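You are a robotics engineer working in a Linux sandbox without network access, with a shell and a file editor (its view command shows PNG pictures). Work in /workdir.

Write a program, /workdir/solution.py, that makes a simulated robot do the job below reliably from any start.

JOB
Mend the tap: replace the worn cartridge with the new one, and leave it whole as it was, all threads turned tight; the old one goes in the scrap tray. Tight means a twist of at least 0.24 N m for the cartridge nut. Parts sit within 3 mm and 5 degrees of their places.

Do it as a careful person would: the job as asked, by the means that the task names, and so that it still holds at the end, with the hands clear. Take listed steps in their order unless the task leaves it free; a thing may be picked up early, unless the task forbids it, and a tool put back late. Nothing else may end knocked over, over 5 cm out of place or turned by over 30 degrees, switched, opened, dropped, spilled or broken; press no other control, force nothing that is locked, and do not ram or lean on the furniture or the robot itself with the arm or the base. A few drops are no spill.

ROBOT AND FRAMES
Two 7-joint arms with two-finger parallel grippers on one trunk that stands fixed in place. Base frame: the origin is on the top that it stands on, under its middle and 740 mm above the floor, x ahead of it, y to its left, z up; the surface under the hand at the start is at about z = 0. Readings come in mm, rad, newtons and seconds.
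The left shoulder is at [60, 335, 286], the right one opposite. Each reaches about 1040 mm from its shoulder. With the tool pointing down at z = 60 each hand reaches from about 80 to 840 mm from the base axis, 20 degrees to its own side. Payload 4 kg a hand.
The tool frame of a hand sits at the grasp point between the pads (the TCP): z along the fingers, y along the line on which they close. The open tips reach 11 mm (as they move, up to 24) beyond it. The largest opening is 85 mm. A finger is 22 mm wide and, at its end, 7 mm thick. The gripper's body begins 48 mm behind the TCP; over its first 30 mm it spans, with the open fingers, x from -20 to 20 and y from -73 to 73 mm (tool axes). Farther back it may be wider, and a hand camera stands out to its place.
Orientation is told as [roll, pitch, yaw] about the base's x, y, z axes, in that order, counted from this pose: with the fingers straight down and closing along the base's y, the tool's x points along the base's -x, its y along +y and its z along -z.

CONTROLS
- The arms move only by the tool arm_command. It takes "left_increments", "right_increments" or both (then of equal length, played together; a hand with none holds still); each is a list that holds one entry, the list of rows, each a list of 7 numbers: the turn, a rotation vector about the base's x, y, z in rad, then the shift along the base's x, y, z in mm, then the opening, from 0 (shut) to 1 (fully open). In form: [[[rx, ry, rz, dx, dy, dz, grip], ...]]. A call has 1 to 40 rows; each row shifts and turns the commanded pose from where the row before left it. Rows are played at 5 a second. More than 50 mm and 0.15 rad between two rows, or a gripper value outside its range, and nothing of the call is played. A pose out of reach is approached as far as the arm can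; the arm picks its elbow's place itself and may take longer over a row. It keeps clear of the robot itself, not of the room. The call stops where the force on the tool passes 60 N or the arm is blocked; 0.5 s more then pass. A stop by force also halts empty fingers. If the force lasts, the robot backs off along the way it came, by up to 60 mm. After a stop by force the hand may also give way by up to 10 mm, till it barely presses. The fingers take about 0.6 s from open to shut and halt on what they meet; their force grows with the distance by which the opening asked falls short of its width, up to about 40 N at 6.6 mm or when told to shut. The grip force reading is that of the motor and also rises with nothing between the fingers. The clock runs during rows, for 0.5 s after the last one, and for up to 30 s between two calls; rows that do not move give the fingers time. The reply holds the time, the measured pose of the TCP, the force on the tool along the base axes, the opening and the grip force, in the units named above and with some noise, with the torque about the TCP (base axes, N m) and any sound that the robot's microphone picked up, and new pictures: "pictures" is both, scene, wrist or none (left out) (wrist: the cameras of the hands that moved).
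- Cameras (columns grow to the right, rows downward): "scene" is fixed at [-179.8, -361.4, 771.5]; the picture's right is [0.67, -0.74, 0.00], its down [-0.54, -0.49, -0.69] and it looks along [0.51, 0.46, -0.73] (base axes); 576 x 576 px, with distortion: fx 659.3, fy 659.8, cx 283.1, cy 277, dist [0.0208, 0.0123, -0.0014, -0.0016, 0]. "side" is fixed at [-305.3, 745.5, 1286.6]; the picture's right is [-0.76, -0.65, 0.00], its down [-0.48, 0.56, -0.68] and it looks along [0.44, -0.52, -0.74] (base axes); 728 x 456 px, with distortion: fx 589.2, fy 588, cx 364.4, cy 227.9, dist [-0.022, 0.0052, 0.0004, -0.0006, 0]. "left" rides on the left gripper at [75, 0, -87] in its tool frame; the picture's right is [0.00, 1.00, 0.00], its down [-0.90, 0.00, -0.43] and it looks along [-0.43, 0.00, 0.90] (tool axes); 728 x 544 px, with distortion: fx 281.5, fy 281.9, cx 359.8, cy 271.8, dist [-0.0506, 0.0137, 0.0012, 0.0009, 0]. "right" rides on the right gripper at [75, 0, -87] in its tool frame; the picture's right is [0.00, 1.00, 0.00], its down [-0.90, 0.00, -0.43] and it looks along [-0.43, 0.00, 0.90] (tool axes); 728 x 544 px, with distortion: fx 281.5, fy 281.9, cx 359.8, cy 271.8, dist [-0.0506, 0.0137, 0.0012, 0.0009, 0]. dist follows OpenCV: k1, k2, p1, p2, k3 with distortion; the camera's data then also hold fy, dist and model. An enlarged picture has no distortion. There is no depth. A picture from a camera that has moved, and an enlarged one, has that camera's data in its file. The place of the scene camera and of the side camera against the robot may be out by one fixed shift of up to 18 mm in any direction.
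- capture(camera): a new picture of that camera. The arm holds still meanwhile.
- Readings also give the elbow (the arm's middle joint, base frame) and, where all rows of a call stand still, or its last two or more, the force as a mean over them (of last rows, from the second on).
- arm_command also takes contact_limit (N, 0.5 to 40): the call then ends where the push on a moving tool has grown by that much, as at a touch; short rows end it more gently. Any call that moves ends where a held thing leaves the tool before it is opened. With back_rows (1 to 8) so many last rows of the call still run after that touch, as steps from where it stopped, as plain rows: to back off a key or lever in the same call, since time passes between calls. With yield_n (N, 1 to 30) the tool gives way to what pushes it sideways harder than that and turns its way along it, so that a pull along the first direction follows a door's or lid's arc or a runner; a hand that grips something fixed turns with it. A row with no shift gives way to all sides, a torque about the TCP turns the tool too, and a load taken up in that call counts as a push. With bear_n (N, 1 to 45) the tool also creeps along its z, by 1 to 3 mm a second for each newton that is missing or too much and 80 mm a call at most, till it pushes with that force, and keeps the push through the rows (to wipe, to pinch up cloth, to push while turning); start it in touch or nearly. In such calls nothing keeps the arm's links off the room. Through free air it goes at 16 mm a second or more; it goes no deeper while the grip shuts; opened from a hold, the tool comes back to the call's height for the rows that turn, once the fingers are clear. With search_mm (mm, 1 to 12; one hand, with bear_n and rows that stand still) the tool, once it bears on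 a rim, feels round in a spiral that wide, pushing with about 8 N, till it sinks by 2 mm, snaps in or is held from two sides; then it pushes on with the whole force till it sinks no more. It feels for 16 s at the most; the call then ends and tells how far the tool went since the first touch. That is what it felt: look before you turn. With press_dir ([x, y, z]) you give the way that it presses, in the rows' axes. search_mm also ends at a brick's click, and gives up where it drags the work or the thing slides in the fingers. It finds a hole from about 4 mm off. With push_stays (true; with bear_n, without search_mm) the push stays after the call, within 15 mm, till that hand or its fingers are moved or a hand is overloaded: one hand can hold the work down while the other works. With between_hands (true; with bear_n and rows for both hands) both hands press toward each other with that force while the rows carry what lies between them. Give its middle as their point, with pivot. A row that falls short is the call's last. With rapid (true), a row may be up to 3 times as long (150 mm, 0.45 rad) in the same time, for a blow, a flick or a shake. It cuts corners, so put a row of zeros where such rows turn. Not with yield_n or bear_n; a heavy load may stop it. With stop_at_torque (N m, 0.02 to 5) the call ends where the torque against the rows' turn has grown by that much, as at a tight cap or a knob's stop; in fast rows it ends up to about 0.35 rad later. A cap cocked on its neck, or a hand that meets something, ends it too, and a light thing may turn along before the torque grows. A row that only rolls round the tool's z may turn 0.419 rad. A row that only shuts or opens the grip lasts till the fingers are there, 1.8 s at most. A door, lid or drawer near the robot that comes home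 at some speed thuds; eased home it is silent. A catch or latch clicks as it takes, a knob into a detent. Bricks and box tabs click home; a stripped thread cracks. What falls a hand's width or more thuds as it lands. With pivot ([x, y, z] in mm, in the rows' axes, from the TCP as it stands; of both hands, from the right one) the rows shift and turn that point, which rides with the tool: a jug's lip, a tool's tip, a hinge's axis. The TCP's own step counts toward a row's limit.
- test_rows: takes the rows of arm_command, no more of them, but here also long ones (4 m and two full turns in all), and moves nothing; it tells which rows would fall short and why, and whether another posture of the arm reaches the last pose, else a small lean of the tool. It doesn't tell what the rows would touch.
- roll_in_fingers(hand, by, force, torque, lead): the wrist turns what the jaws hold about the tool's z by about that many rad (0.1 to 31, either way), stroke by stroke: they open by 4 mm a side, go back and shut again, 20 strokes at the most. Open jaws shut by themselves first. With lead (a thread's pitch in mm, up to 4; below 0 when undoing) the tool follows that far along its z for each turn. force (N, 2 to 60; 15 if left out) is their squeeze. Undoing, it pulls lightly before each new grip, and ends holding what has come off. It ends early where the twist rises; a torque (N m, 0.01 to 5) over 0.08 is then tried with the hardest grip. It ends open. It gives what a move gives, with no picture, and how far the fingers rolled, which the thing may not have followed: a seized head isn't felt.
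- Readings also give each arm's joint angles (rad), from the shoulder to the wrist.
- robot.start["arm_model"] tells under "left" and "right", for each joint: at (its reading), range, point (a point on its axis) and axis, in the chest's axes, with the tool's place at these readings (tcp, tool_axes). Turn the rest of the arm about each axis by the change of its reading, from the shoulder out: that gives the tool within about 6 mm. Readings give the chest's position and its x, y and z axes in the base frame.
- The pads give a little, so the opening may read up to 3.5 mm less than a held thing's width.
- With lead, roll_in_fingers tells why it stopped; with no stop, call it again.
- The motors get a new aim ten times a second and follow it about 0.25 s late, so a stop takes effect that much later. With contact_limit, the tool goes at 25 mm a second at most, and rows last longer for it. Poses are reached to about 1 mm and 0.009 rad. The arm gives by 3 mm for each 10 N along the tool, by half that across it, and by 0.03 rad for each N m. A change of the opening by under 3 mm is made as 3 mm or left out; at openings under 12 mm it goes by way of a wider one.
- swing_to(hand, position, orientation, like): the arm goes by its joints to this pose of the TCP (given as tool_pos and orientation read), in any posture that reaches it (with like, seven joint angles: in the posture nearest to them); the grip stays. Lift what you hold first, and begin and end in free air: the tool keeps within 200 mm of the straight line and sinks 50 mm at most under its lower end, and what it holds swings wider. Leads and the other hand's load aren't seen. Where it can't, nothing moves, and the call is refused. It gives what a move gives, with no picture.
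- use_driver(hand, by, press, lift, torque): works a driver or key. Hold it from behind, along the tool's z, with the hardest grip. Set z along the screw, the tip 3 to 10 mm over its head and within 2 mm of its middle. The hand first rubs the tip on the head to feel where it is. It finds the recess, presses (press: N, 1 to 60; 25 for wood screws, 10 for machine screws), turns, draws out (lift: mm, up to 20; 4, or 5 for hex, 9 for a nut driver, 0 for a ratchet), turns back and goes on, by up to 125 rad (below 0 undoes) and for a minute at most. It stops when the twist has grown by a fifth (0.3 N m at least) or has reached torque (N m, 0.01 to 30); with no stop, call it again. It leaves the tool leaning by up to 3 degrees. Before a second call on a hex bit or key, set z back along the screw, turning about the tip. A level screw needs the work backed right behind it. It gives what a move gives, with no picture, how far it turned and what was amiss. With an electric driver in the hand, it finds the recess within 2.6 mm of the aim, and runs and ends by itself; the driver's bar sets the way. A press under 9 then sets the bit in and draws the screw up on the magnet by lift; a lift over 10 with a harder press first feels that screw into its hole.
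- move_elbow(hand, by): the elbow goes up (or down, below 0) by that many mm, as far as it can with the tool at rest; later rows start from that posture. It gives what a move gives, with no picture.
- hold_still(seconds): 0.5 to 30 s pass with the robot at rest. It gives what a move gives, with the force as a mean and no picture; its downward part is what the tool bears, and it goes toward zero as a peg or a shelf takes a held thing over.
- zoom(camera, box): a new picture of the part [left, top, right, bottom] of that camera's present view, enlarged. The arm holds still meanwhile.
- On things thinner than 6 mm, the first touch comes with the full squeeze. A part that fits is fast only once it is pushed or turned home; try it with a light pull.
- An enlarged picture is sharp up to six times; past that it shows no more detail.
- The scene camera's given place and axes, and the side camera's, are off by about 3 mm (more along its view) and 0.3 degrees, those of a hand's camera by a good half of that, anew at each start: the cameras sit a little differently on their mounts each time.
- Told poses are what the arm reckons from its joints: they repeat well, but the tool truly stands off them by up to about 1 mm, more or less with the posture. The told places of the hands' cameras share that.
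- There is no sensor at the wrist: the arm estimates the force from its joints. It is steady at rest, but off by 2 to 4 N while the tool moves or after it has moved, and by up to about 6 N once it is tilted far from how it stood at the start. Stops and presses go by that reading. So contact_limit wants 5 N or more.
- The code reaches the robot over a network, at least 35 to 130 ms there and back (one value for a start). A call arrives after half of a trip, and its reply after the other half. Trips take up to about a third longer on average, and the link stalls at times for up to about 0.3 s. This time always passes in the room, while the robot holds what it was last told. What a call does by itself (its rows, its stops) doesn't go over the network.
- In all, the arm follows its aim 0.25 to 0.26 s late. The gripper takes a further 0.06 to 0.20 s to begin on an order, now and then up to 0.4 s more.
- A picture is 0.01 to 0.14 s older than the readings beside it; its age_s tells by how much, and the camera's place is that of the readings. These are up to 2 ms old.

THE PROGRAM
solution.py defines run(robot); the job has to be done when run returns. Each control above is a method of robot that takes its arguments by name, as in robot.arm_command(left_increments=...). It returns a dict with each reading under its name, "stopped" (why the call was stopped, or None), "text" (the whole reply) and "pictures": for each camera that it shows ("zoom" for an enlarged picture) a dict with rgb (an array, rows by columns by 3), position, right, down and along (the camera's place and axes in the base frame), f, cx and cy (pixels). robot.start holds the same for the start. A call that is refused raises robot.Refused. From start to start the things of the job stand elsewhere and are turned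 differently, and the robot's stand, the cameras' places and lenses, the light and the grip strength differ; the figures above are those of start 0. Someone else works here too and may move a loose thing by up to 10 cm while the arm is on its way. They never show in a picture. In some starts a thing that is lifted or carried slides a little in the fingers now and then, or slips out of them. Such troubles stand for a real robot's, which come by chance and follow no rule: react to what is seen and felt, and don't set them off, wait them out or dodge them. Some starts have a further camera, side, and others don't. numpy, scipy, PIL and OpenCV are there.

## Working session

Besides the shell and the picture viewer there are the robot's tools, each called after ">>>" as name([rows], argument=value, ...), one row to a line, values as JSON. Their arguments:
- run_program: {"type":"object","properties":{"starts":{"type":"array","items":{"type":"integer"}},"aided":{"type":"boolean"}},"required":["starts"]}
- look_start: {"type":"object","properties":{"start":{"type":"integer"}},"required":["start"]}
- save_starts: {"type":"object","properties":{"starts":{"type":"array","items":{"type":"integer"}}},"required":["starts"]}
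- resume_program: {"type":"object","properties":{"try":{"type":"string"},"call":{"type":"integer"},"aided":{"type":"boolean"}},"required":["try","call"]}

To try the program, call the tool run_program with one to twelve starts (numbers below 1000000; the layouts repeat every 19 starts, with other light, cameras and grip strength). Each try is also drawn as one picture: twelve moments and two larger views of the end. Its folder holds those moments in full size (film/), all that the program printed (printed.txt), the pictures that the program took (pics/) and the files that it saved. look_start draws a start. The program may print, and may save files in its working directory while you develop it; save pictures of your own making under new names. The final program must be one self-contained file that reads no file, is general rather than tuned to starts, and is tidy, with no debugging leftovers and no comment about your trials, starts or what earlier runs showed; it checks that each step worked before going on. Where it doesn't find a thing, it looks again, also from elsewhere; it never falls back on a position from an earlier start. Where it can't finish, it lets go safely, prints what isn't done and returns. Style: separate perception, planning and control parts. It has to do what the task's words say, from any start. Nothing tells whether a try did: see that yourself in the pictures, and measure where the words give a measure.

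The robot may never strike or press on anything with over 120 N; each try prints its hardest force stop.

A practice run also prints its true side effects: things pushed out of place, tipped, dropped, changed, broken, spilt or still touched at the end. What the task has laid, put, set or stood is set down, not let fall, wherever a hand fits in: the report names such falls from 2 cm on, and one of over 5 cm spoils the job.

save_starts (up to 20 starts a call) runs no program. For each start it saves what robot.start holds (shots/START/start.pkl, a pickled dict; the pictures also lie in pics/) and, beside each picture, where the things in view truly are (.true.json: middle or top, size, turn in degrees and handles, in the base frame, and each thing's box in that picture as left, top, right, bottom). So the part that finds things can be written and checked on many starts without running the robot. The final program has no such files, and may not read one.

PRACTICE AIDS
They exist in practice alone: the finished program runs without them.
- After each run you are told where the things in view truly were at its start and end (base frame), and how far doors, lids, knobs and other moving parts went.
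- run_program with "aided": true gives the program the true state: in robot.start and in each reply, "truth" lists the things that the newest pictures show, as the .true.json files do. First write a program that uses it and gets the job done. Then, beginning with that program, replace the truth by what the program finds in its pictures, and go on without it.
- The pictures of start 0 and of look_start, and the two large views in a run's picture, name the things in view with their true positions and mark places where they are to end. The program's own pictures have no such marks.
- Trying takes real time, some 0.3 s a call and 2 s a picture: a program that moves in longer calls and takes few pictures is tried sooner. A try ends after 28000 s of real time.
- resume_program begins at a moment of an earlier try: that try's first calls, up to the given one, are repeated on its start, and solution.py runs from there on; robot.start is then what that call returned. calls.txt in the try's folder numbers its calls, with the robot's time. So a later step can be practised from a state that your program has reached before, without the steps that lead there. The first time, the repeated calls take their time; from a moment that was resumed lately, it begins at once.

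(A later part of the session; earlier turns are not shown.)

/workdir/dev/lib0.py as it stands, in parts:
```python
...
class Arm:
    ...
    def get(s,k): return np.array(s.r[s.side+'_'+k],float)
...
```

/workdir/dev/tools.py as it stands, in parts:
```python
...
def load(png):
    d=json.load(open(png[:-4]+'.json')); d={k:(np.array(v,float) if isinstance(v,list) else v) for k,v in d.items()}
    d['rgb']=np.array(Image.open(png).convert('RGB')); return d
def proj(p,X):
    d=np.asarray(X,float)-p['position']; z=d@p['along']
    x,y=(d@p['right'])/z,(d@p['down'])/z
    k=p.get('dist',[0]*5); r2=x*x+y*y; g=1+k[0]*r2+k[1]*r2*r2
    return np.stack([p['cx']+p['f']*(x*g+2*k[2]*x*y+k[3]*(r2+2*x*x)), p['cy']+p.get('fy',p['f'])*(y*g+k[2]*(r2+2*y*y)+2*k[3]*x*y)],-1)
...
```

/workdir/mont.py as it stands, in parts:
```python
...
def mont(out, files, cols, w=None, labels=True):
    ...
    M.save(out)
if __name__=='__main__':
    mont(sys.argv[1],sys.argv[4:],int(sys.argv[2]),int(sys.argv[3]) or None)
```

```bash
cd /workdir; grep -o "'text': '[^']*'" runs/015_start0/printed.txt | head -2; mkdir -p src; cat > src/10_geometry.py <<'E'
# ======================================================================================
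# Geometry: poses are 4 x 4 matrices in mm; solids know their distance field and edges
# ======================================================================================

EX, EY, EZ = np.eye(3)
DOWN = np.diag([-1.0, 1.0, -1.0])


def pose(at=(0, 0, 0), axes=None):
    T = np.eye(4)
    T[:3, 3] = at
    if axes is not None:
        T[:3, :3] = axes
    return T


def turn(axis, angle):
    return Rotation.from_rotvec(np.asarray(axis, float) * angle).as_matrix()


def upright(at, yaw=0.0):
    return pose(at, turn(EZ, yaw))


def hand_down(at, yaw=0.0):
    return pose(at, turn(EZ, yaw) @ DOWN)


def inverse(T):
    return pose(-T[:3, :3].T @ T[:3, 3], T[:3, :3].T)


def carry(T, points):
    return np.asarray(points, float) @ T[:3, :3].T + T[:3, 3]


def shifted(T, by):
    return pose(T[:3, 3] + by, T[:3, :3])


def raised(T, by):
    return shifted(T, by * EZ)


def rotation_between(A, B):
    """The rotation vector, in base axes, that takes pose A's axes to pose B's."""
    return Rotation.from_matrix(B[:3, :3] @ A[:3, :3].T).as_rotvec()


def yaw_of(T):
    """The heading of a part or a hand, read from its y axis."""
    return np.arctan2(-T[0, 1], T[1, 1])


def tilt_of(T):
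    return np.arccos(np.clip(T[2, 2], -1, 1))


def wrap(angle, period=2 * np.pi):
    return (angle + period / 2) % period - period / 2


def norm(v):
    return np.linalg.norm(v, axis=-1)


def unit(v):
    return v / np.maximum(norm(v), 1e-9)[..., None]


def spaced(a, b, step):
    """Points between a and b, at the middles of equal pieces."""
    a, b = np.asarray(a, float), np.asarray(b, float)
    n = max(2, int(norm(b - a) / step))
    return a + (b - a) * ((np.arange(n) + 0.5) / n)[:, None]


def segment_edge(a, b, step):
    points = spaced(a, b, step)
    return np.hstack([points, np.tile(unit(np.subtract(b, a, dtype=float)), (len(points), 1))])


def circle_edge(radius, z, step):
    a = np.linspace(0, 2 * np.pi, max(8, int(2 * np.pi * radius / step)), endpoint=False)
    c, s = np.cos(a), np.sin(a)
    return np.stack([radius * c, radius * s, z + 0 * a, -s, c, 0 * a], 1)


def outside(gaps):
    """The distance to a solid that is the overlap of mutually square slabs."""
    return norm(np.maximum(gaps, 0)) + np.minimum(gaps.max(-1), 0)


class Solid:
    """A convex piece, or a convex piece with a bore, placed by `frame` in its owner."""

    def __init__(self, frame=None):
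        self.frame = pose() if frame is None else frame
        self.to_own = inverse(self.frame)

    def distance(self, points):
        return self.own_distance(carry(self.to_own, points))

    def edges(self, eye, step):
        """Rows of point and direction on the creases, and on the outline seen from eye."""
        rows = np.vstack(self.own_edges(carry(self.to_own, eye), step))
        return np.hstack([carry(self.frame, rows[:, :3]), rows[:, 3:] @ self.frame[:3, :3].T])

    def skin(self, step):
        return carry(self.frame, self.own_skin(step))


class Box(Solid):
    def __init__(self, low, high, frame=None):
        super().__init__(frame)
        self.low, self.high = np.minimum(low, high) * 1.0, np.maximum(low, high) * 1.0

    def own_distance(self, p):
        return outside(np.maximum(self.low - p, p - self.high))

    def own_edges(self, eye, step):
        corners = list(itertools.product(*zip(self.low, self.high)))
        return [segment_edge(a, b, step) for a, b in itertools.combinations(corners, 2)
                if np.count_nonzero(np.subtract(a, b)) == 1]

    def own_skin(self, step):
        ticks = [np.linspace(a, b, int(np.ceil((b - a) / step)) + 1)
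                 for a, b in zip(self.low, self.high)]
        grid = np.stack(np.meshgrid(*ticks), -1).reshape(-1, 3)
        return grid[self.own_distance(grid) > -1e-6]


class Round(Solid):
    """A cylinder along z; `bevel` is (inward, downward) at its top rim."""

    def __init__(self, radius, z0, z1, bevel=(0, 0), bore=0.0, frame=None):
        super().__init__(frame)
        self.radius, self.z0, self.z1, self.bevel, self.bore = radius, z0, z1, bevel, bore

    def own_distance(self, p):
        r, z = np.hypot(p[..., 0], p[..., 1]), p[..., 2]
        d = outside(np.stack([r - self.radius, np.maximum(self.z0 - z, z - self.z1)], -1))
        inward, downward = self.bevel
        if inward:
            slope = (r - self.radius) * downward + (z - self.z1 + downward) * inward
            d = np.maximum(d, slope / np.hypot(inward, downward))
        return np.maximum(d, self.bore - r) if self.bore else d

    def own_edges(self, eye, step):
        inward, downward = self.bevel
        rims = {(self.radius, self.z0), (self.radius, self.z1 - downward),
                (self.radius - inward, self.z1)}
        if self.bore:
            rims |= {(self.bore, self.z1), (self.bore, self.z0)}
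        rows = [circle_edge(r, z, step) for r, z in sorted(rims)]
        reach = np.hypot(eye[0], eye[1])
        if reach > 1.5 * self.radius:
            for side in (-1, 1):
                a = np.arctan2(eye[1], eye[0]) + side * np.arccos(self.radius / reach)
                x, y = self.radius * np.cos(a), self.radius * np.sin(a)
                rows.append(segment_edge((x, y, self.z0), (x, y, self.z1 - downward), step))
        return rows

    def own_skin(self, step):
        inward, downward = self.bevel
        top = self.z1 - downward
        rims = [(self.radius, z) for z in np.linspace(self.z0, top, int((top - self.z0) / step) + 2)]
        rims.append((self.radius - inward, self.z1))
        return np.vstack([circle_edge(r, z, step)[:, :3] for r, z in rims])


class Hexagon(Solid):
    """A bored hexagonal prism along z with two of its flats square to y."""

    def __init__(self, across, z0, z1, bore):
        super().__init__()
        self.across, self.z0, self.z1, self.bore = across, z0, z1, bore
        a = np.arange(7) * np.pi / 3
        self.corners = np.stack([np.cos(a), np.sin(a)], 1) * across / np.sqrt(3)
        self.flats = np.stack([-np.sin(a[:3]), np.cos(a[:3])])

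    def own_distance(self, p):
        side = np.abs(p[..., :2] @ self.flats).max(-1) - self.across / 2
        d = outside(np.stack([side, np.maximum(self.z0 - p[..., 2], p[..., 2] - self.z1)], -1))
        return np.maximum(d, self.bore - np.hypot(p[..., 0], p[..., 1]))

    def own_edges(self, eye, step):
        rows = [circle_edge(self.bore, self.z1, step)]
        for a, b in zip(self.corners, self.corners[1:]):
            rows += [segment_edge((*a, z), (*b, z), step) for z in (self.z0, self.z1)]
            rows.append(segment_edge((*a, self.z0), (*a, self.z1), step))
        return rows

    def own_skin(self, step):
        corners = [(*c, z) for c in self.corners[:6] for z in (self.z0, self.z1)]
        return np.vstack([corners, np.vstack(self.own_edges(None, step))[:, :3]])


def rod(a, b, radius):
    along = unit(np.subtract(b, a, dtype=float))
    across = unit(np.cross(along, EZ if abs(along[2]) < 0.9 else EX))
    frame = pose(a, np.stack([across, np.cross(along, across), along], 1))
    return Round(radius, 0, norm(np.subtract(b, a)), frame=frame)


class Shape:
    """A union of solids."""

    def __init__(self, solids):
        self.solids = solids
        self.skin = np.vstack([s.skin(5.0) for s in solids])
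        low, high = self.skin.min(0), self.skin.max(0)
        self.middle, self.size = (low + high) / 2, high - low
        self.radius = norm(self.skin - self.middle).max()

    def distance(self, points):
        return np.min([s.distance(points) for s in self.solids], 0)

    def edges(self, eye, step):
        return np.vstack([s.edges(eye, step) for s in self.solids])


E
cat > src/15_things.py <<'E'
# ======================================================================================
# The things of the job. The tap's frame lies on the table under its axis; the lever
# points along -x and the red dots lie toward +y. A seated part has the same axes.
# ======================================================================================

class Part(Shape):
    """A loose part: `seat` is the height of its foot in the tap, `dots` its red and blue dot."""

    def __init__(self, name, solids, seat, colour=None, dots=None, dot_radius=0.0, period=2 * np.pi):
        super().__init__(solids)
        self.name, self.seat, self.colour, self.period = name, seat, colour, period
        self.dots = None if dots is None else np.array(dots, float)
        self.dot_radius = dot_radius


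def cartridge(name, colour):
    pegs = [Round(2.4, 0, 3, frame=pose((x, y, 0))) for x, y in ((-12.5, 0), (8.8, 8.8), (8.8, -8.8))]
    solids = [Round(17.5, 3, 35, (1.2, 1.2)), Round(12, 35, 52, (1, 1)),
              Box((-4.5, -4.5, 52), (4.5, 4.5, 68.4))] + pegs
    return Part(name, solids, 87, colour, [(0, 8, 52.2), (0, -8, 52.2)], 2.6)


LEVER = Part("lever", [Round(22.5, 0, 22.3, (2.5, 2.5)),
                       Box((-70, -9, -7), (0, 9, 0), pose((-15, 0, 23), turn(EY, np.radians(8))))],
             144, None, [(0, 8, 22.5), (0, -8, 22.5)], 3.0)
DOME = Part("dome cover", [Round(24, 0, 18.5, (14, 3.5), bore=10)], 125.2, period=0)
NUT = Part("cartridge nut", [Hexagon(34, 7, 16.4, 12.6), Round(17.5, 0, 7, bore=12.6)], 122, "brass",
           period=np.pi / 3)
NEW = cartridge("new cartridge", "blue")
WORN = cartridge("worn cartridge", "tan")

SLAB = Shape([Box((-70, -110, 16), (90, 110, 36))])
BODY = Shape([Round(24, 36, 125, bore=19.5)])
SPOUT = Shape([rod((15, -10.5, 75), (131, -92, 125), 9)])
BLOCK = Shape([Box((-30, -75, 0), (30, 75, 25))])
TRAY = Shape([Box((-65, -50, 0), (65, 50, 30))])


def tip_reach(opening):
    """How far the fingertips reach beyond the TCP: they swing on links as the jaws move."""
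    return np.sqrt(57.5 ** 2 - (opening / 2 - 5.7) ** 2) - 33.2


@functools.lru_cache(maxsize=None)
def gripper(opening):
    """The hand's shape in the tool frame, in two pieces: the fingertips and the rest."""
    tip, half = tip_reach(opening), opening / 2
    crank = 0.8 * (1 - opening / 85) - 0.13
    knuckle = np.array([30.6 + 31.8 * np.cos(crank), -83.5 + 31.8 * np.sin(crank)])
    inner, outer = np.array([half + 7.5, tip - 44.5]), np.array([half + 25.5, tip - 51])

    def link(a, b, width, side):
        angle = np.arctan2(-side * (b[0] - a[0]), b[1] - a[1])
        frame = pose((0, side * a[0], a[1]), turn(EX, angle))
        return Box((-width, -6, -5), (width, 6, norm(b - a) + 5), frame)

    tips, rest = [], [Box((-20, -40, -80), (20, 40, -48)), Round(42, -135, -76), Round(48, -350, -135),
                      Box((55, -16, -135), (105, 16, -75)), Box((40, -46, -190), (85, 46, -140)),
                      Box((-75, -25, -150), (-35, 25, -95))]
    for side in (-1, 1):
        tips += [Box((-11, side * half, tip - 37.5), (11, side * (half + 7), tip)),
                 Box((-11, side * (half + 7), tip - 40), (11, side * (half + 15), tip - 6))]
        rest += [link(inner, outer, 14, side), link(outer, knuckle, 14, side),
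                 link(np.array([13.2, -77.5]), inner, 19.5, side),
                 link(np.array([30.6, -83.5]), knuckle, 14, side)]
    return Shape(tips), Shape(rest)


E
cat > src/00_head.py <<'E'
"""Mend a mixer tap: swap its worn cartridge for the new one.

The lever, the dome cover and the cartridge nut come off and are stood on the table, the
worn cartridge goes to the scrap tray, and the tap is built up again round the new one.
"""
import functools
import itertools

import cv2
import numpy as np
from scipy.optimize import least_squares
from scipy.spatial.transform import Rotation

E
cat > src/20_view.py <<'E'
# ======================================================================================
# Perception: pictures, and the fit of a shape's edges and dots to them
# ======================================================================================

MOUNT = pose((75, 0, -87), np.array([[0, -0.9025, -0.4307], [1, 0, 0], [0, -0.4307, 0.9025]]))


class View:
    """One picture with its camera. `slant` is how the camera truly sits on its mount."""

    def __init__(self, picture, slant=None, opening=None):
        axes = np.stack([picture[k] for k in ("right", "down", "along")], 1)
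        self.told = pose(picture["position"], Rotation.from_matrix(axes).as_matrix())
        self.rgb = np.asarray(picture["rgb"], np.float32)
        self.height, self.width = self.rgb.shape[:2]
        self.f = picture["f"]
        self.matrix = np.array([[self.f, 0, picture["cx"]], [0, picture.get("fy", self.f), picture["cy"]],
                                [0, 0, 1]], float)
        self.dist = np.asarray(picture.get("dist", np.zeros(5)), float)
        self.hand = None if opening is None else self.told @ inverse(MOUNT)
        self.opening = opening
        self.blurs = {}
        self.mount(slant)

    def mount(self, slant):
        self.camera = self.told if slant is None else self.told @ slant
        self.eye = self.camera[:3, 3]

    def project(self, points):
        p = (np.asarray(points, float) - self.eye) @ self.camera[:3, :3]
        depth = np.maximum(p[..., 2], 1e-3)
        x, y = np.clip(p[..., 0] / depth, -3, 3), np.clip(p[..., 1] / depth, -3, 3)
        k1, k2, p1, p2 = self.dist[:4]
        r2 = x * x + y * y
        gain = 1 + k1 * r2 + k2 * r2 * r2
        bent = np.stack([x * gain + 2 * p1 * x * y + p2 * (r2 + 2 * x * x),
                         y * gain + p1 * (r2 + 2 * y * y) + 2 * p2 * x * y], -1)
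        return bent * np.diag(self.matrix)[:2] + self.matrix[:2, 2]

    def rays(self, pixels):
        flat = cv2.undistortPoints(np.asarray(pixels, float).reshape(-1, 1, 2), self.matrix, self.dist)[:, 0]
        return unit(np.c_[flat, np.ones(len(flat))]) @ self.camera[:3, :3].T

    def on_level(self, pixels, z):
        rays = self.rays(pixels)
        return self.eye + rays * ((z - self.eye[2]) / np.minimum(rays[:, 2], -1e-3))[:, None]

    def scale(self, point):
        """Pixels per mm at that point."""
        return self.f / max((point - self.eye) @ self.camera[:3, 2], 1.0)

    def shows(self, pixels, margin=2):
        u, v = pixels[..., 0], pixels[..., 1]
        return (u >= margin) & (v >= margin) & (u < self.width - margin) & (v < self.height - margin)

    def blurred(self, sigma):
        sigma = 0.7 * 1.5 ** max(0, round(np.log(sigma / 0.7) / np.log(1.5)))
        if sigma not in self.blurs:
            self.blurs[sigma] = cv2.GaussianBlur(self.rgb, (0, 0), sigma)
        return self.blurs[sigma]

    def hidden(self, points, things):
        """Which points lie behind one of the (shape, pose) things or behind the own hand."""
        if self.hand is not None:
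            things = list(things) + [(s, self.hand) for s in gripper(round(self.opening))]
        toward = unit(self.eye - points)
        hidden = np.zeros(len(points), bool)
        for shape, T in things:
            gap = carry(T, shape.middle) - points
            along = np.sum(gap * toward, 1)
            half = np.sqrt(np.maximum(shape.radius ** 2 - np.sum(gap * gap, 1) + along ** 2, 0))
            far = np.minimum(along + half, norm(self.eye - points) - 25)
            depth = np.maximum(along - half, 0.6)
            live = np.flatnonzero((half > 0) & (depth < far) & ~hidden)
            to_own = inverse(T)
            for _ in range(30):
                if not len(live):
                    break
                d = shape.distance(carry(to_own, points[live] + toward[live] * depth[live, None]))
                hidden[live[d < -0.2]] = True
                depth[live] += np.maximum(d, 0) + 0.5 + 0.06 * np.minimum(depth[live], 30)
                live = live[(d >= -0.2) & (depth[live] < far[live])]
        return hidden


def sample(image, pixels):
    """The image's values at these places (an array of two or three axes, the last u and v)."""
    grid = np.asarray(pixels, np.float32).reshape(len(pixels), -1, 2)
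    values = cv2.remap(image, grid[..., 0], grid[..., 1], cv2.INTER_LINEAR, borderMode=cv2.BORDER_REPLICATE)
    return values.reshape(np.shape(pixels)[:-1] + image.shape[2:])


def seen_edges(view, shape, T, others, step):
    """The shape's edge samples, in its own frame, that the view shows."""
    edges = shape.edges(carry(inverse(T), view.eye), step)
    points = carry(T, edges[:, :3])
    keep = view.shows(view.project(points), 4) & (shape.distance(edges[:, :3]) > -0.3)
    edges, points = edges[keep], points[keep]
    return edges[~view.hidden(points, [(shape, T), *others])]


def edge_profiles(view, edges, T, reach, count):
    """Across each projected edge sample, how sharply the colour changes, within reach mm."""
    points = carry(T, edges[:, :3])
    pixels = view.project(points)
    along = unit(view.project(points + 0.1 * edges[:, 3:] @ T[:3, :3].T) - pixels)
    across = along[:, ::-1] * (1, -1)
    span = max(reach * view.scale(points.mean(0)), 2.0)
    offsets = np.linspace(-span, span, count)
    blur = max(0.7, span / 7)
    image = view.blurred(blur)
    places = pixels[:, None] + across[:, None] * offsets[:, None]

    def change(direction):
        a, b = (sample(image, places + s * blur * direction[:, None]) for s in (1, -1))
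        return norm(a - b) / (0.5 * norm(a + b) + 60)

    return pixels, across, offsets, np.maximum(change(across) - 0.7 * change(along), 0)


def match_edges(view, edges, T, reach):
    """For each edge sample the nearest clear edge in the picture: place, normal and weight."""
    pixels, across, offsets, sharp = edge_profiles(view, edges, T, reach, 25)
    inner = sharp[:, 1:-1]
    peaks = (inner >= sharp[:, :-2]) & (inner >= sharp[:, 2:])
    merit = peaks * np.sqrt(np.minimum(inner, 0.3)) * np.exp(-(offsets[1:-1] / offsets[-1]) ** 2)
    rows, best = np.arange(len(sharp)), merit.argmax(1) + 1
    a, b, c = (sharp[rows, best + k] for k in (-1, 0, 1))
    fine = np.clip(0.5 * (a - c) / np.minimum(a - 2 * b + c, -1e-6), -0.5, 0.5)
    found = pixels + across * (offsets[best] + fine * (offsets[1] - offsets[0]))[:, None]
    return found, across, np.clip((b - 0.015) / 0.08, 0, 1) * (merit.max(1) > 0)


E
cat > build.sh <<'E'
#!/bin/bash
cd /workdir; cat src/[0-9]*.py > dev/sol.py
E
chmod +x build.sh; ./build.sh
cat >> dev/tools.py <<'E'
import sol
def draw(view,things,step=1.0,col=(0,255,0),up=1,others=()):
    im=np.ascontiguousarray(view.rgb.astype(np.uint8))
    if up!=1: im=cv2.resize(im,None,fx=up,fy=up,interpolation=cv2.INTER_CUBIC)
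    for i,(s,T) in enumerate(things):
        e=sol.seen_edges(view,s,T,[t for j,t in enumerate(things) if j!=i]+list(others),step)
        for u,v in view.project(sol.carry(T,e[:,:3])): cv2.circle(im,(int(((u+.5)*up-.5)*8),int(((v+.5)*up-.5)*8)),7,col,-1,cv2.LINE_AA,3)
        if getattr(s,'dots',None) is not None:
            for d in s.dots:
                for u,v in view.project(sol.carry(T,sol.circle_edge(s.dot_radius,0,1)[:,:3]+d)): cv2.circle(im,(int(((u+.5)*up-.5)*8),int(((v+.5)*up-.5)*8)),7,(0,255,255),-1,cv2.LINE_AA,3)
    return im
E
cat > dev/meas.py <<'E'
import sys; sys.path[:0]=['/workdir/dev','/workdir']
from tools import *; from mont import mont; from sol import *
D=pickle.load(open('runs/015_start0/parts0.pkl','rb'))
Rm=MOUNT[:3,:3]
slant=pose(Rm.T@[-0.215,0.349,-0.049],Rm.T@Rotation.from_rotvec(np.radians([-0.133,-0.088,0.023])).as_matrix()@Rm)
V={k:[View(d['zoom'],slant,float(d['w'])) for d in D[k]] for k in ['worn','new','nut','lever','dome']}
def fitdims(views,make,d0,T,others=(),sig=None,reaches=(2,1.2,.7,.5,.4),z=0):
    # make(d)->shape ; pose x,y,yaw free
    d=np.array(d0,float); T=T.copy()
    for reach in reaches:
        J=[];r=[];W=[]
        for v in views:
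            sh=make(d); eye=carry(inverse(T),v.eye); E=sh.edges(eye,1.0); P=carry(T,E[:,:3])
            keep=v.shows(v.project(P),4)&(sh.distance(E[:,:3])>-.3)&~v.hidden(P,[(sh,T),*others])
            f,n,w=match_edges(v,E[keep],T,reach); s=v.scale(P.mean(0))
            def res(P): return np.sum((v.project(P[keep])-f)*n,1)/s
            r0=res(P); cols=[res(P+.01*EX),res(P+.01*EY),res(P+.01*EZ*z),res(carry(T@upright((0,0,0),.01/20),E[:,:3]))]
            for k in range(len(d)):
                dd=d.copy(); dd[k]+=1e-5; E2=make(dd).edges(eye,1.0)
                cols.append(r0+(res(carry(T,E2[:,:3]))-r0)*1000 if len(E2)==len(E) else r0)
            J.append((np.array(cols).T-r0[:,None])/.01); r.append(r0); W.append(w/(1+(r0/(reach*.35))**2))
        J,r,W=np.vstack(J),np.concatenate(r),np.concatenate(W)
        x=-np.linalg.solve(J.T@(J*W[:,None])+np.eye(J.shape[1])*.3,J.T@(r*W))
        T=shifted(T,x[:3])@upright((0,0,0),x[3]/20); d+=x[4:]
    print(d,T[:3,3],np.degrees(yaw_of(T)),np.sqrt((W*r*r).sum()/W.sum()))
    return make(d),T
if __name__=='__main__':
    ims=[]
    mk=lambda d:Shape([Round(d[0],d[1],d[2],(d[3],d[4])),Round(d[5],d[2],d[6],(d[7],d[8])),Box((-d[9],-d[10],d[6]),(d[9],d[10],d[11]))])
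    s,T=fitdims(V['new'],mk,[17.51,3.01,35.02,1.21,1.21,12.01,52.03,1.01,1.01,4.51,4.51,68.4],upright((424,-115,0),np.radians(-130)))
    ims+=[draw(v,[(s,T)]) for v in V['new'][:3]]
    mk=lambda d:Shape([Hexagon(d[0],d[1],d[2],d[3]),Round(d[4],0,d[1],bore=d[3])])
    s,T=fitdims(V['nut'],mk,[34.01,7.02,16.4,12.6,17.5],upright((330,-220,0),np.radians(-57)))
    ims+=[draw(v,[(s,T)]) for v in V['nut'][:3]]
    mk=lambda d:Shape([Round(d[0],0,d[1],(d[2],d[3]),bore=d[0]-d[2])])
    s,T=fitdims(V['dome'],mk,[24.01,18.5,14.01,3.51],upright((250,-200,0),0))
    ims+=[draw(v,[(s,T)]) for v in V['dome'][:3]]
    mk=lambda d:Shape([Round(d[0],0,d[1],(d[2],d[3])),Box((-d[4],-d[5],-d[6]),(0,d[5],0),pose((-d[7],0,d[8]),turn(EY,d[9]/70)))])
    s,T=fitdims(V['lever'],mk,[22.51,22.3,2.51,2.51,70.1,9.01,7.01,15.01,23.01,9.7],upright((301,-300,0),0))
    ims+=[draw(v,[(s,T)]) for v in V['lever'][:3]]
    mont('m.png',ims,3,640)
E
python3 dev/meas.py
```

```text
'text': 'right hand would fall short: row 1, 2 (row 1: joint 1, 4 at its end (1 is at the shoulder); short by 115.0 mm and 0.0 rad; another posture of the arm reaches the last pose)'
'text': 'right hand would fall short: row 3 (row 3: joint 6, 7 at its end (1 is at the shoulder); short by 1.0 mm and 0.506 rad; another posture of the arm reaches the last pose)'
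[17.5   3.68 33.85  0.46  1.74 12.08 50.46  0.77  2.24  4.53  4.28 66.44] [ 424.45 -114.68    0.  ] -127.29361793253649 0.09759229351167113
[34.18  5.06 14.27 12.44 17.64] [ 330.7  -219.92    0.  ] -57.252678870155776 0.09118677816428011
[23.89 16.63 14.49  4.2 ] [ 250.19 -199.78    0.  ] -0.0001392314308246401 0.11461533738288024
[22.52 21.85  3.11  3.17 68.53  8.81  2.72 15.87 21.97  7.11] [ 301.78 -299.61    0.  ] 0.012883272792607939 0.12494794359190253
```

View /workdir/m.png

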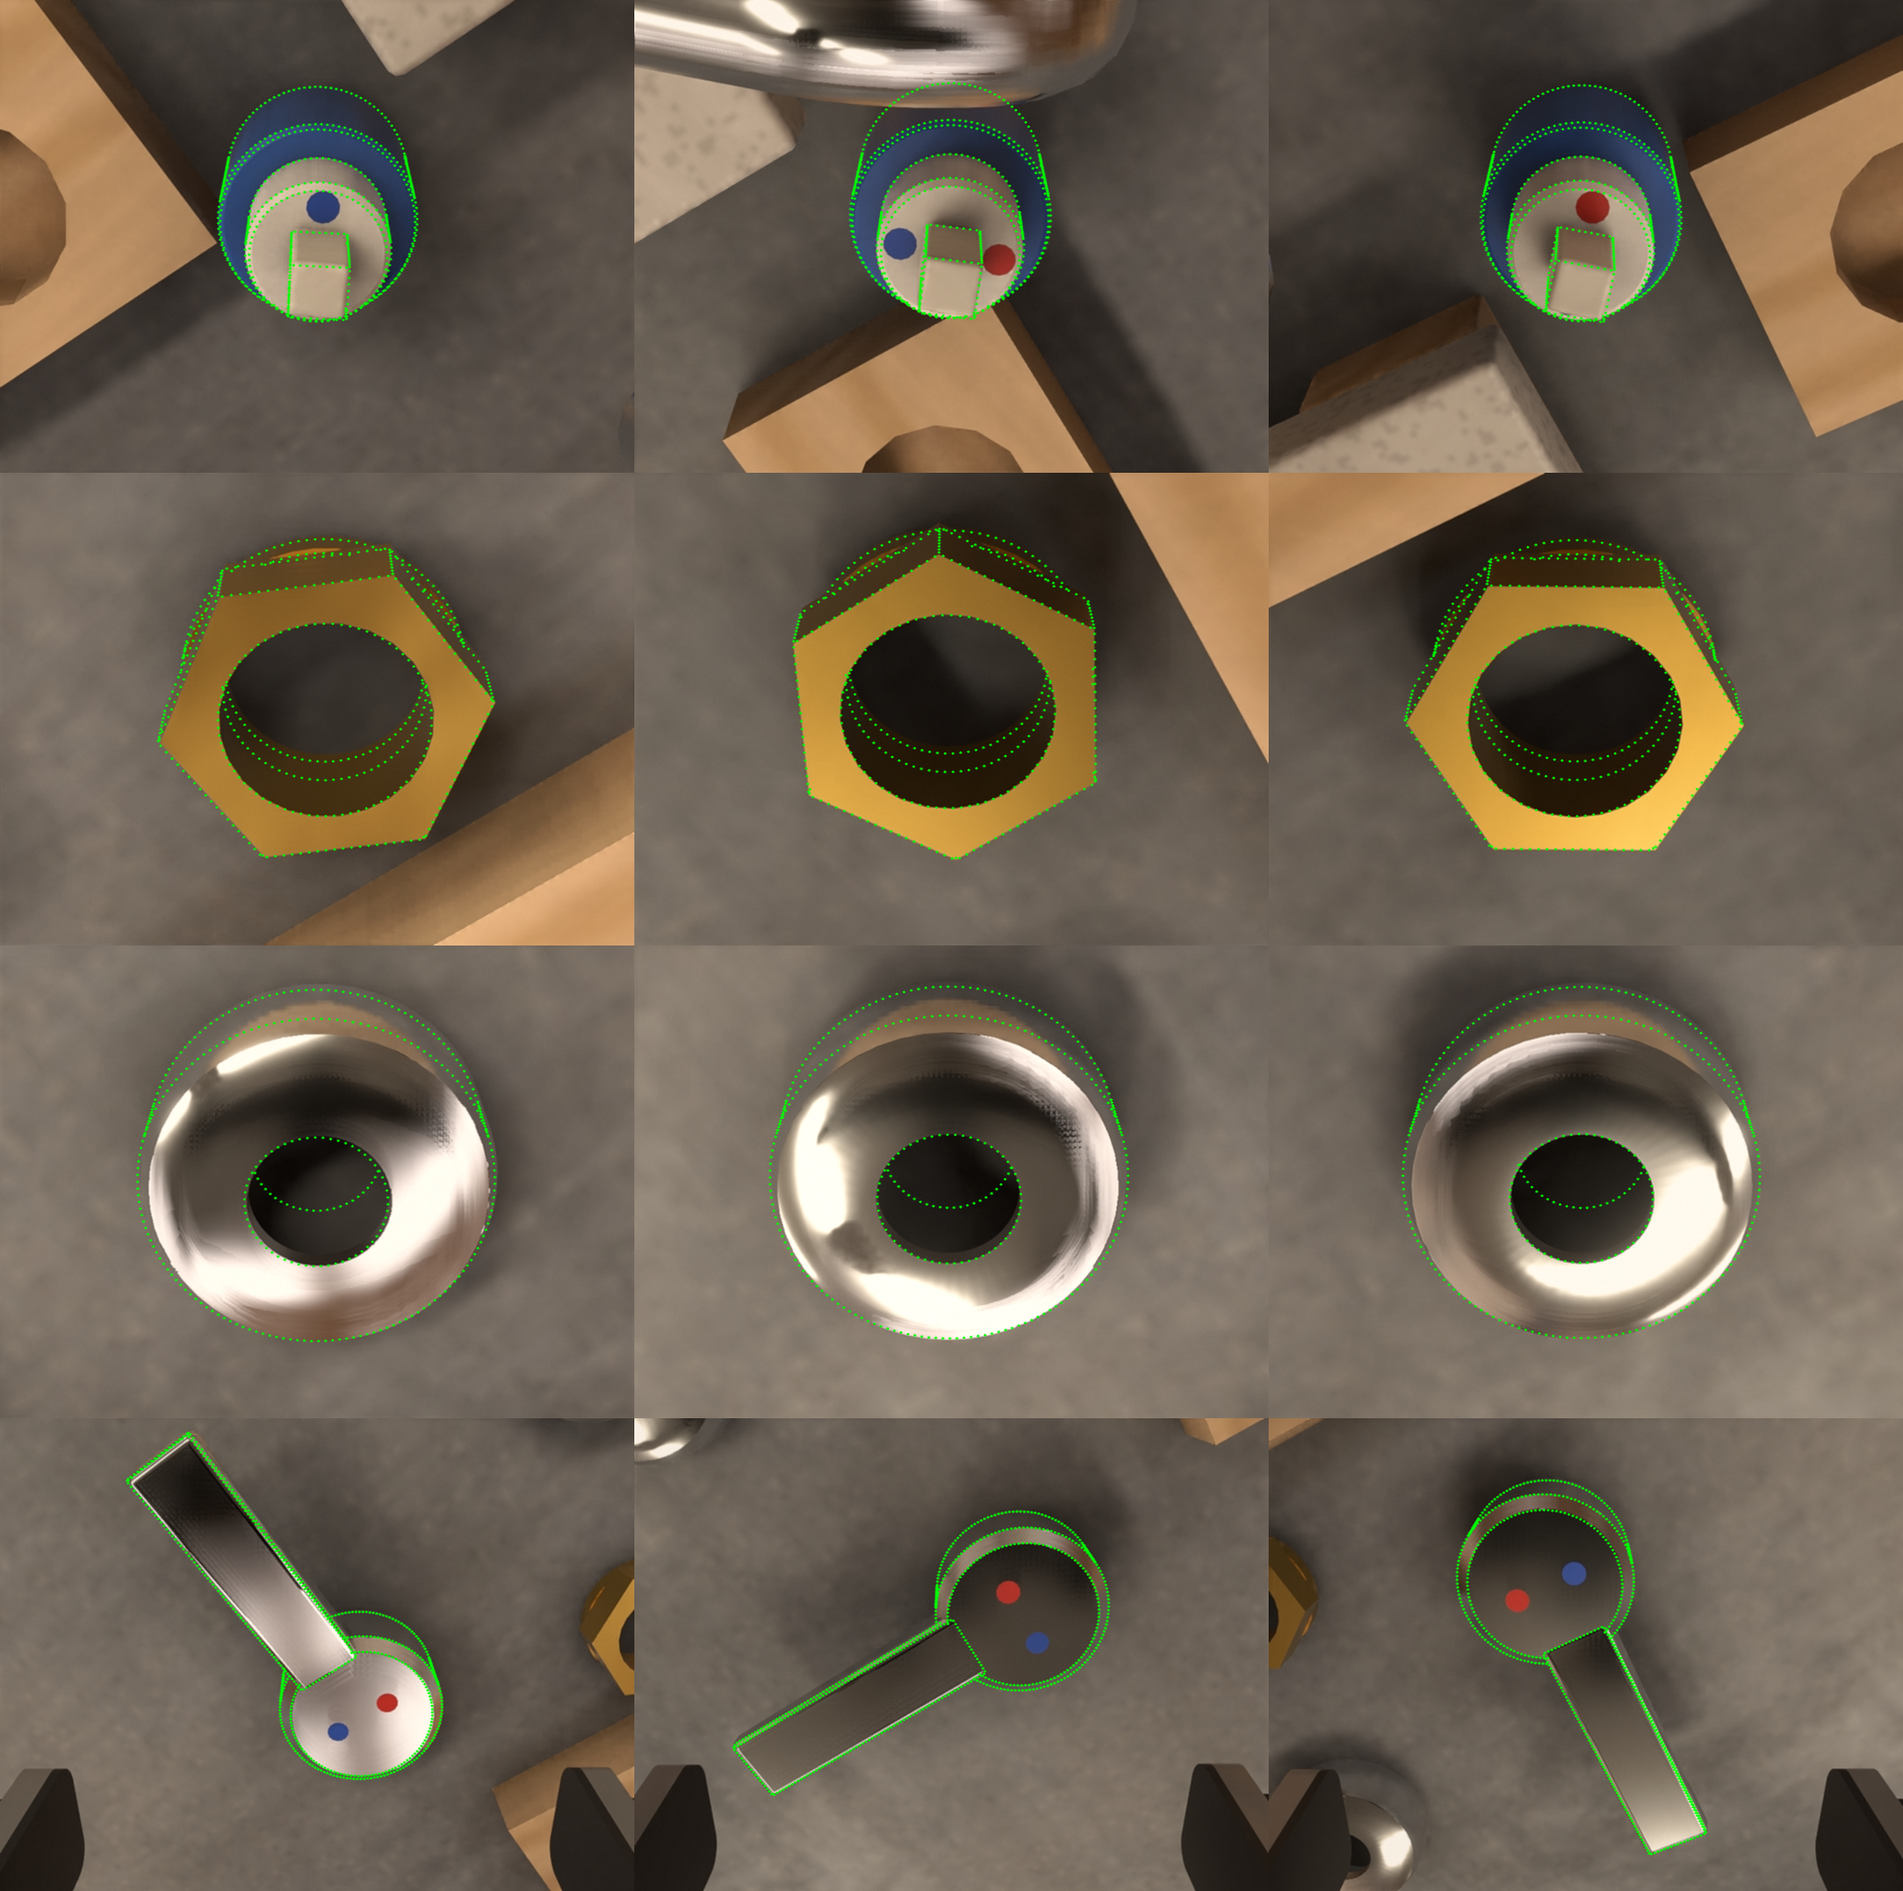

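```bash
cd /workdir; sed -i 's/\[-0.215,0.349,-0.049\]/[-0.215,0.349,-2.05]/' dev/meas.py; cat > /tmp/a.py <<'E'
import sys; sys.path[:0]=['/workdir/dev','/workdir']
from meas import *
mk=lambda d:Shape([Round(d[0],d[1],d[2],(d[3],d[4])),Round(d[5],d[2],d[6],(d[7],d[8])),Box((-d[9],-d[10],d[6]),(d[9],d[10],d[11]))])
s,T=fitdims(V['new'],mk,[17.51,4.01,35.82,1.01,1.01,12.01,52.43,1.01,1.01,4.51,4.51,68.4],upright((424.4,-114.7,0),np.radians(-130)),reaches=(1,.7,.5,.4))
s,T=fitdims(V['worn'],lambda d:Shape(mk(d).solids+[Round(d[12],0,d[13],bore=d[14])]),[17.51,4.01,35.82,1.01,1.01,12.01,52.43,1.01,1.01,4.51,4.51,68.4,24,38,19.5],upright((320.4,20.4,87),0),reaches=(1,.7,.5,.4))
ims=[draw(V['worn'][0],[(s,T)])]
mk=lambda d:Shape([Hexagon(d[0],d[1],d[2],d[3]),Round(d[4],0,d[1],bore=d[3])])
s,T=fitdims(V['nut'],mk,[34.01,7.02,16.4,12.6,17.5],upright((330,-220,0),np.radians(-57)))
mk=lambda d:Shape([Round(24,0,d[0],(24-d[1],2),bore=d[3]),Round(d[1],d[0],d[2],(d[1]-d[3],d[2]-d[0]),bore=d[3])])
s,T=fitdims(V['dome'],mk,[15.01,22.3,18.5,9.5],upright((250,-200,0),0),reaches=(1,.7,.5,.4))
ims+=[draw(V['dome'][0],[(s,T)])]
mk=lambda d:Shape([Round(d[0],0,d[1],(d[2],d[3])),Box((-d[4],-d[5],-7),(0,d[5],0),pose((-d[6],0,d[7]),turn(EY,d[8]/70)))])
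s,T=fitdims(V['lever'],mk,[22.51,24.1,3.01,3.01,68.6,9.01,16.01,24.01,7.7],upright((301.7,-299.6,0),0))
lev=(s,T)
for d in D['hand']:
    v=View(d['zoom']); H=pose(d['pos'],d['R'])
    ims.append(draw(v,[(g,H) for g in gripper(round(float(d['w'])))],3))
TAP=upright((320,20,0))
for i,d in enumerate(D['fixed']):
    v=View(d['zoom'])
    if i in (0,1,3,4): ims.append(draw(v,[(SLAB,TAP),(BODY,TAP),(SPOUT,TAP),(BLOCK,upright((390,-200,0))),lev,(NEW,upright((424,-115,0),np.radians(-130)))],2))
mont('m.png',ims,4,500)
E
python3 /tmp/a.py
```

```text
[17.5   5.61 35.9   0.86  1.77 12.08 52.46  0.84  2.26  4.52  4.34 68.25] [ 424.45 -114.68    0.  ] -127.60583373016186 0.09881513801632201
[17.59  4.01 35.28  1.07  0.04 12.03 51.99  0.81  1.81  4.36  4.35 67.63 23.88 37.72 19.49] [320.39  20.35  87.  ] -1.4097407314066566 0.10616050678540781
[34.18  5.6  16.27 12.45 17.37] [ 330.71 -219.92    0.  ] -57.2544810041832 0.08181407911257929
[16.01 22.32 18.63  9.34] [ 250.17 -199.77    0.  ] 0.0572941282423062 0.12277155019892019
[22.48 23.94  3.1   3.25 68.15  8.71 16.11 23.83  7.35] [ 301.83 -299.6     0.  ] -0.03577466977005643 0.11897058477079472
```

View /workdir/m.png

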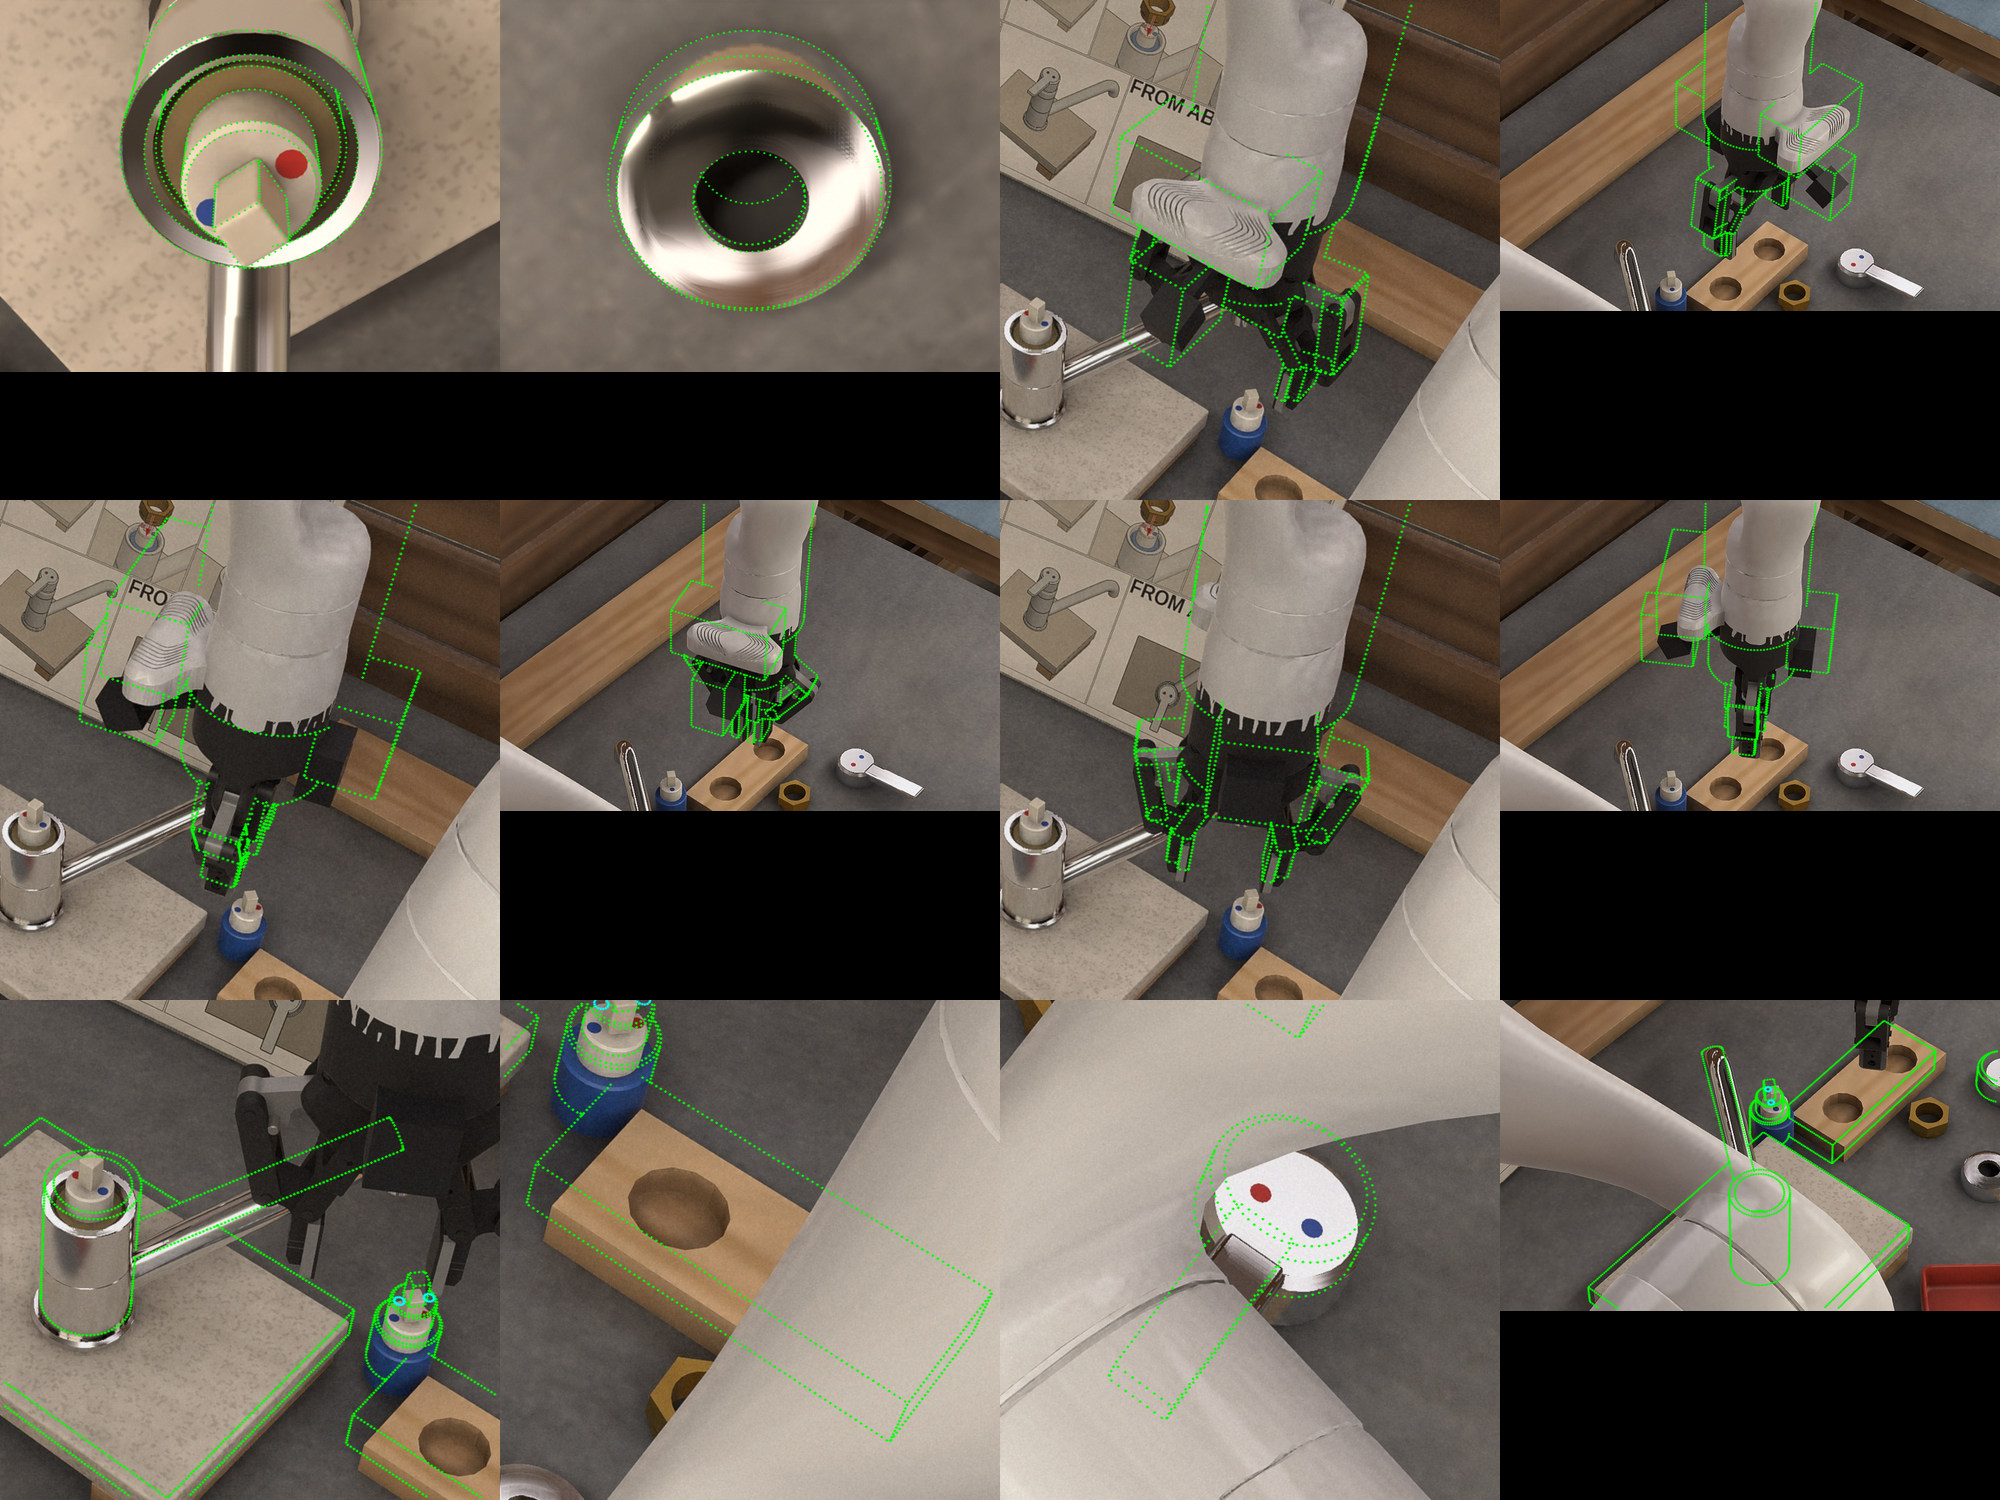

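```bash
cd /workdir; cat > /tmp/a.py <<'E'
import sys; sys.path[:0]=['/workdir/dev','/workdir']
from meas import *
C=pickle.load(open('runs/014_start0/calib0.pkl','rb'))
W=[View(d['wide'],slant,85) for d in C]; W2=[View(d['wide'],slant,float(d['w'])) for k in ['worn','new'] for d in D[k]]
TAP=upright((320.4,20.4,0))
others=[(BODY,TAP),(LEVER,raised(TAP,144)),(SPOUT,TAP)]
s,T=fitdims(W+W2,lambda d:Shape([Box((-d[0],-d[1],d[2]-1),(d[0],d[1],d[2]))]),[80.1,110.1,36],upright((330.4,20.4,0)),others,reaches=(5,3,2,2,1.5)); sl=(s,T)
s,T=fitdims(W+W2,lambda d:Shape([Box((-d[0],-d[1],0),(d[0],d[1],d[2]))]+[Round(d[3],d[2]-.1,d[2]+.01,frame=pose((0,y,0))) for y in(d[4],-d[4])]),[30.1,75.1,24.1,18,40],upright((390,-200,0)),others,reaches=(5,3,2,2,1.5)); bl=(s,T)
mk=lambda d:Shape([rod((20*np.cos(d[0]/100),20*np.sin(d[0]/100),d[1]),(150*np.cos(d[0]/100),150*np.sin(d[0]/100),d[2]),d[3])])
s,T=fitdims(W+W2,mk,[-61,70,118,9],TAP,others[:2],reaches=(8,6,5,3,2,2,1.5)); sp=(s,T)
ims=[draw(v,[sl,bl,sp],3,others=others[:2]) for v in [W2[4],W2[5],W2[6],W2[7]]]
mont('m.png',ims,2,600)
E
python3 /tmp/a.py
```

```text
[ 80.41 110.33  38.23] [330.51  20.63   0.  ] -0.01586437622226239 0.3651648606746917/workdir/dev/sol.py:411: RuntimeWarning: Mean of empty slice.
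  span = max(reach * view.scale(points.mean(0)), 2.0)
numpy/_core/_methods.py:136: RuntimeWarning: invalid value encountered in divide
  ret = um.true_divide(
Traceback (most recent call last):
  File "/tmp/a.py", line 8, in <module>
    s,T=fitdims(W+W2,lambda d:Shape([Box((-d[0],-d[1],0),(d[0],d[1],d[2]))]+[Round(d[3],d[2]-.1,d[2]+.01,frame=pose((0,y,0))) for y in(d[4],-d[4])]),[30.1,75.1,24.1,18,40],upright((390,-200,0)),others,reaches=(5,3,2,2,1.5)); bl=(s,T)
        ~~~~~~~^^^^^^^^^^^^^^^^^^^^^^^^^^^^^^^^^^^^^^^^^^^^^^^^^^^^^^^^^^^^^^^^^^^^^^^^^^^^^^^^^^^^^^^^^^^^^^^^^^^^^^^^^^^^^^^^^^^^^^^^^^^^^^^^^^^^^^^^^^^^^^^^^^^^^^^^^^^^^^^^^^^^^^^^^^^^^^^^^^^^^^^^^^^^^^^^^^^^^^^^^^^^^^^^
  File "/workdir/dev/meas.py", line 15, in fitdims
    f,n,w=match_edges(v,E[keep],T,reach); s=v.scale(P.mean(0))
          ~~~~~~~~~~~^^^^^^^^^^^^^^^^^^^
  File "/workdir/dev/sol.py", line 426, in match_edges
    pixels, across, offsets, sharp = edge_profiles(view, edges, T, reach, 25)
                                     ~~~~~~~~~~~~~^^^^^^^^^^^^^^^^^^^^^^^^^^^
  File "/workdir/dev/sol.py", line 421, in edge_profiles
    return pixels, across, offsets, np.maximum(change(across) - 0.7 * change(along), 0)
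                                               ~~~~~~^^^^^^^^
  File "/workdir/dev/sol.py", line 418, in change
    a, b = (sample(image, places + s * blur * direction[:, None]) for s in (1, -1))
    ^^^^
  File "/workdir/dev/sol.py", line 418, in <genexpr>
    a, b = (sample(image, places + s * blur * direction[:, None]) for s in (1, -1))
            ~~~~~~^^^^^^^^^^^^^^^^^^^^^^^^^^^^^^^^^^^^^^^^^^^^^^^
  File "/workdir/dev/sol.py", line 391, in sample
    grid = np.asarray(pixels, np.float32).reshape(len(pixels), -1, 2)
ValueError: cannot reshape array of size 0 into shape (0,newaxis,2)
```

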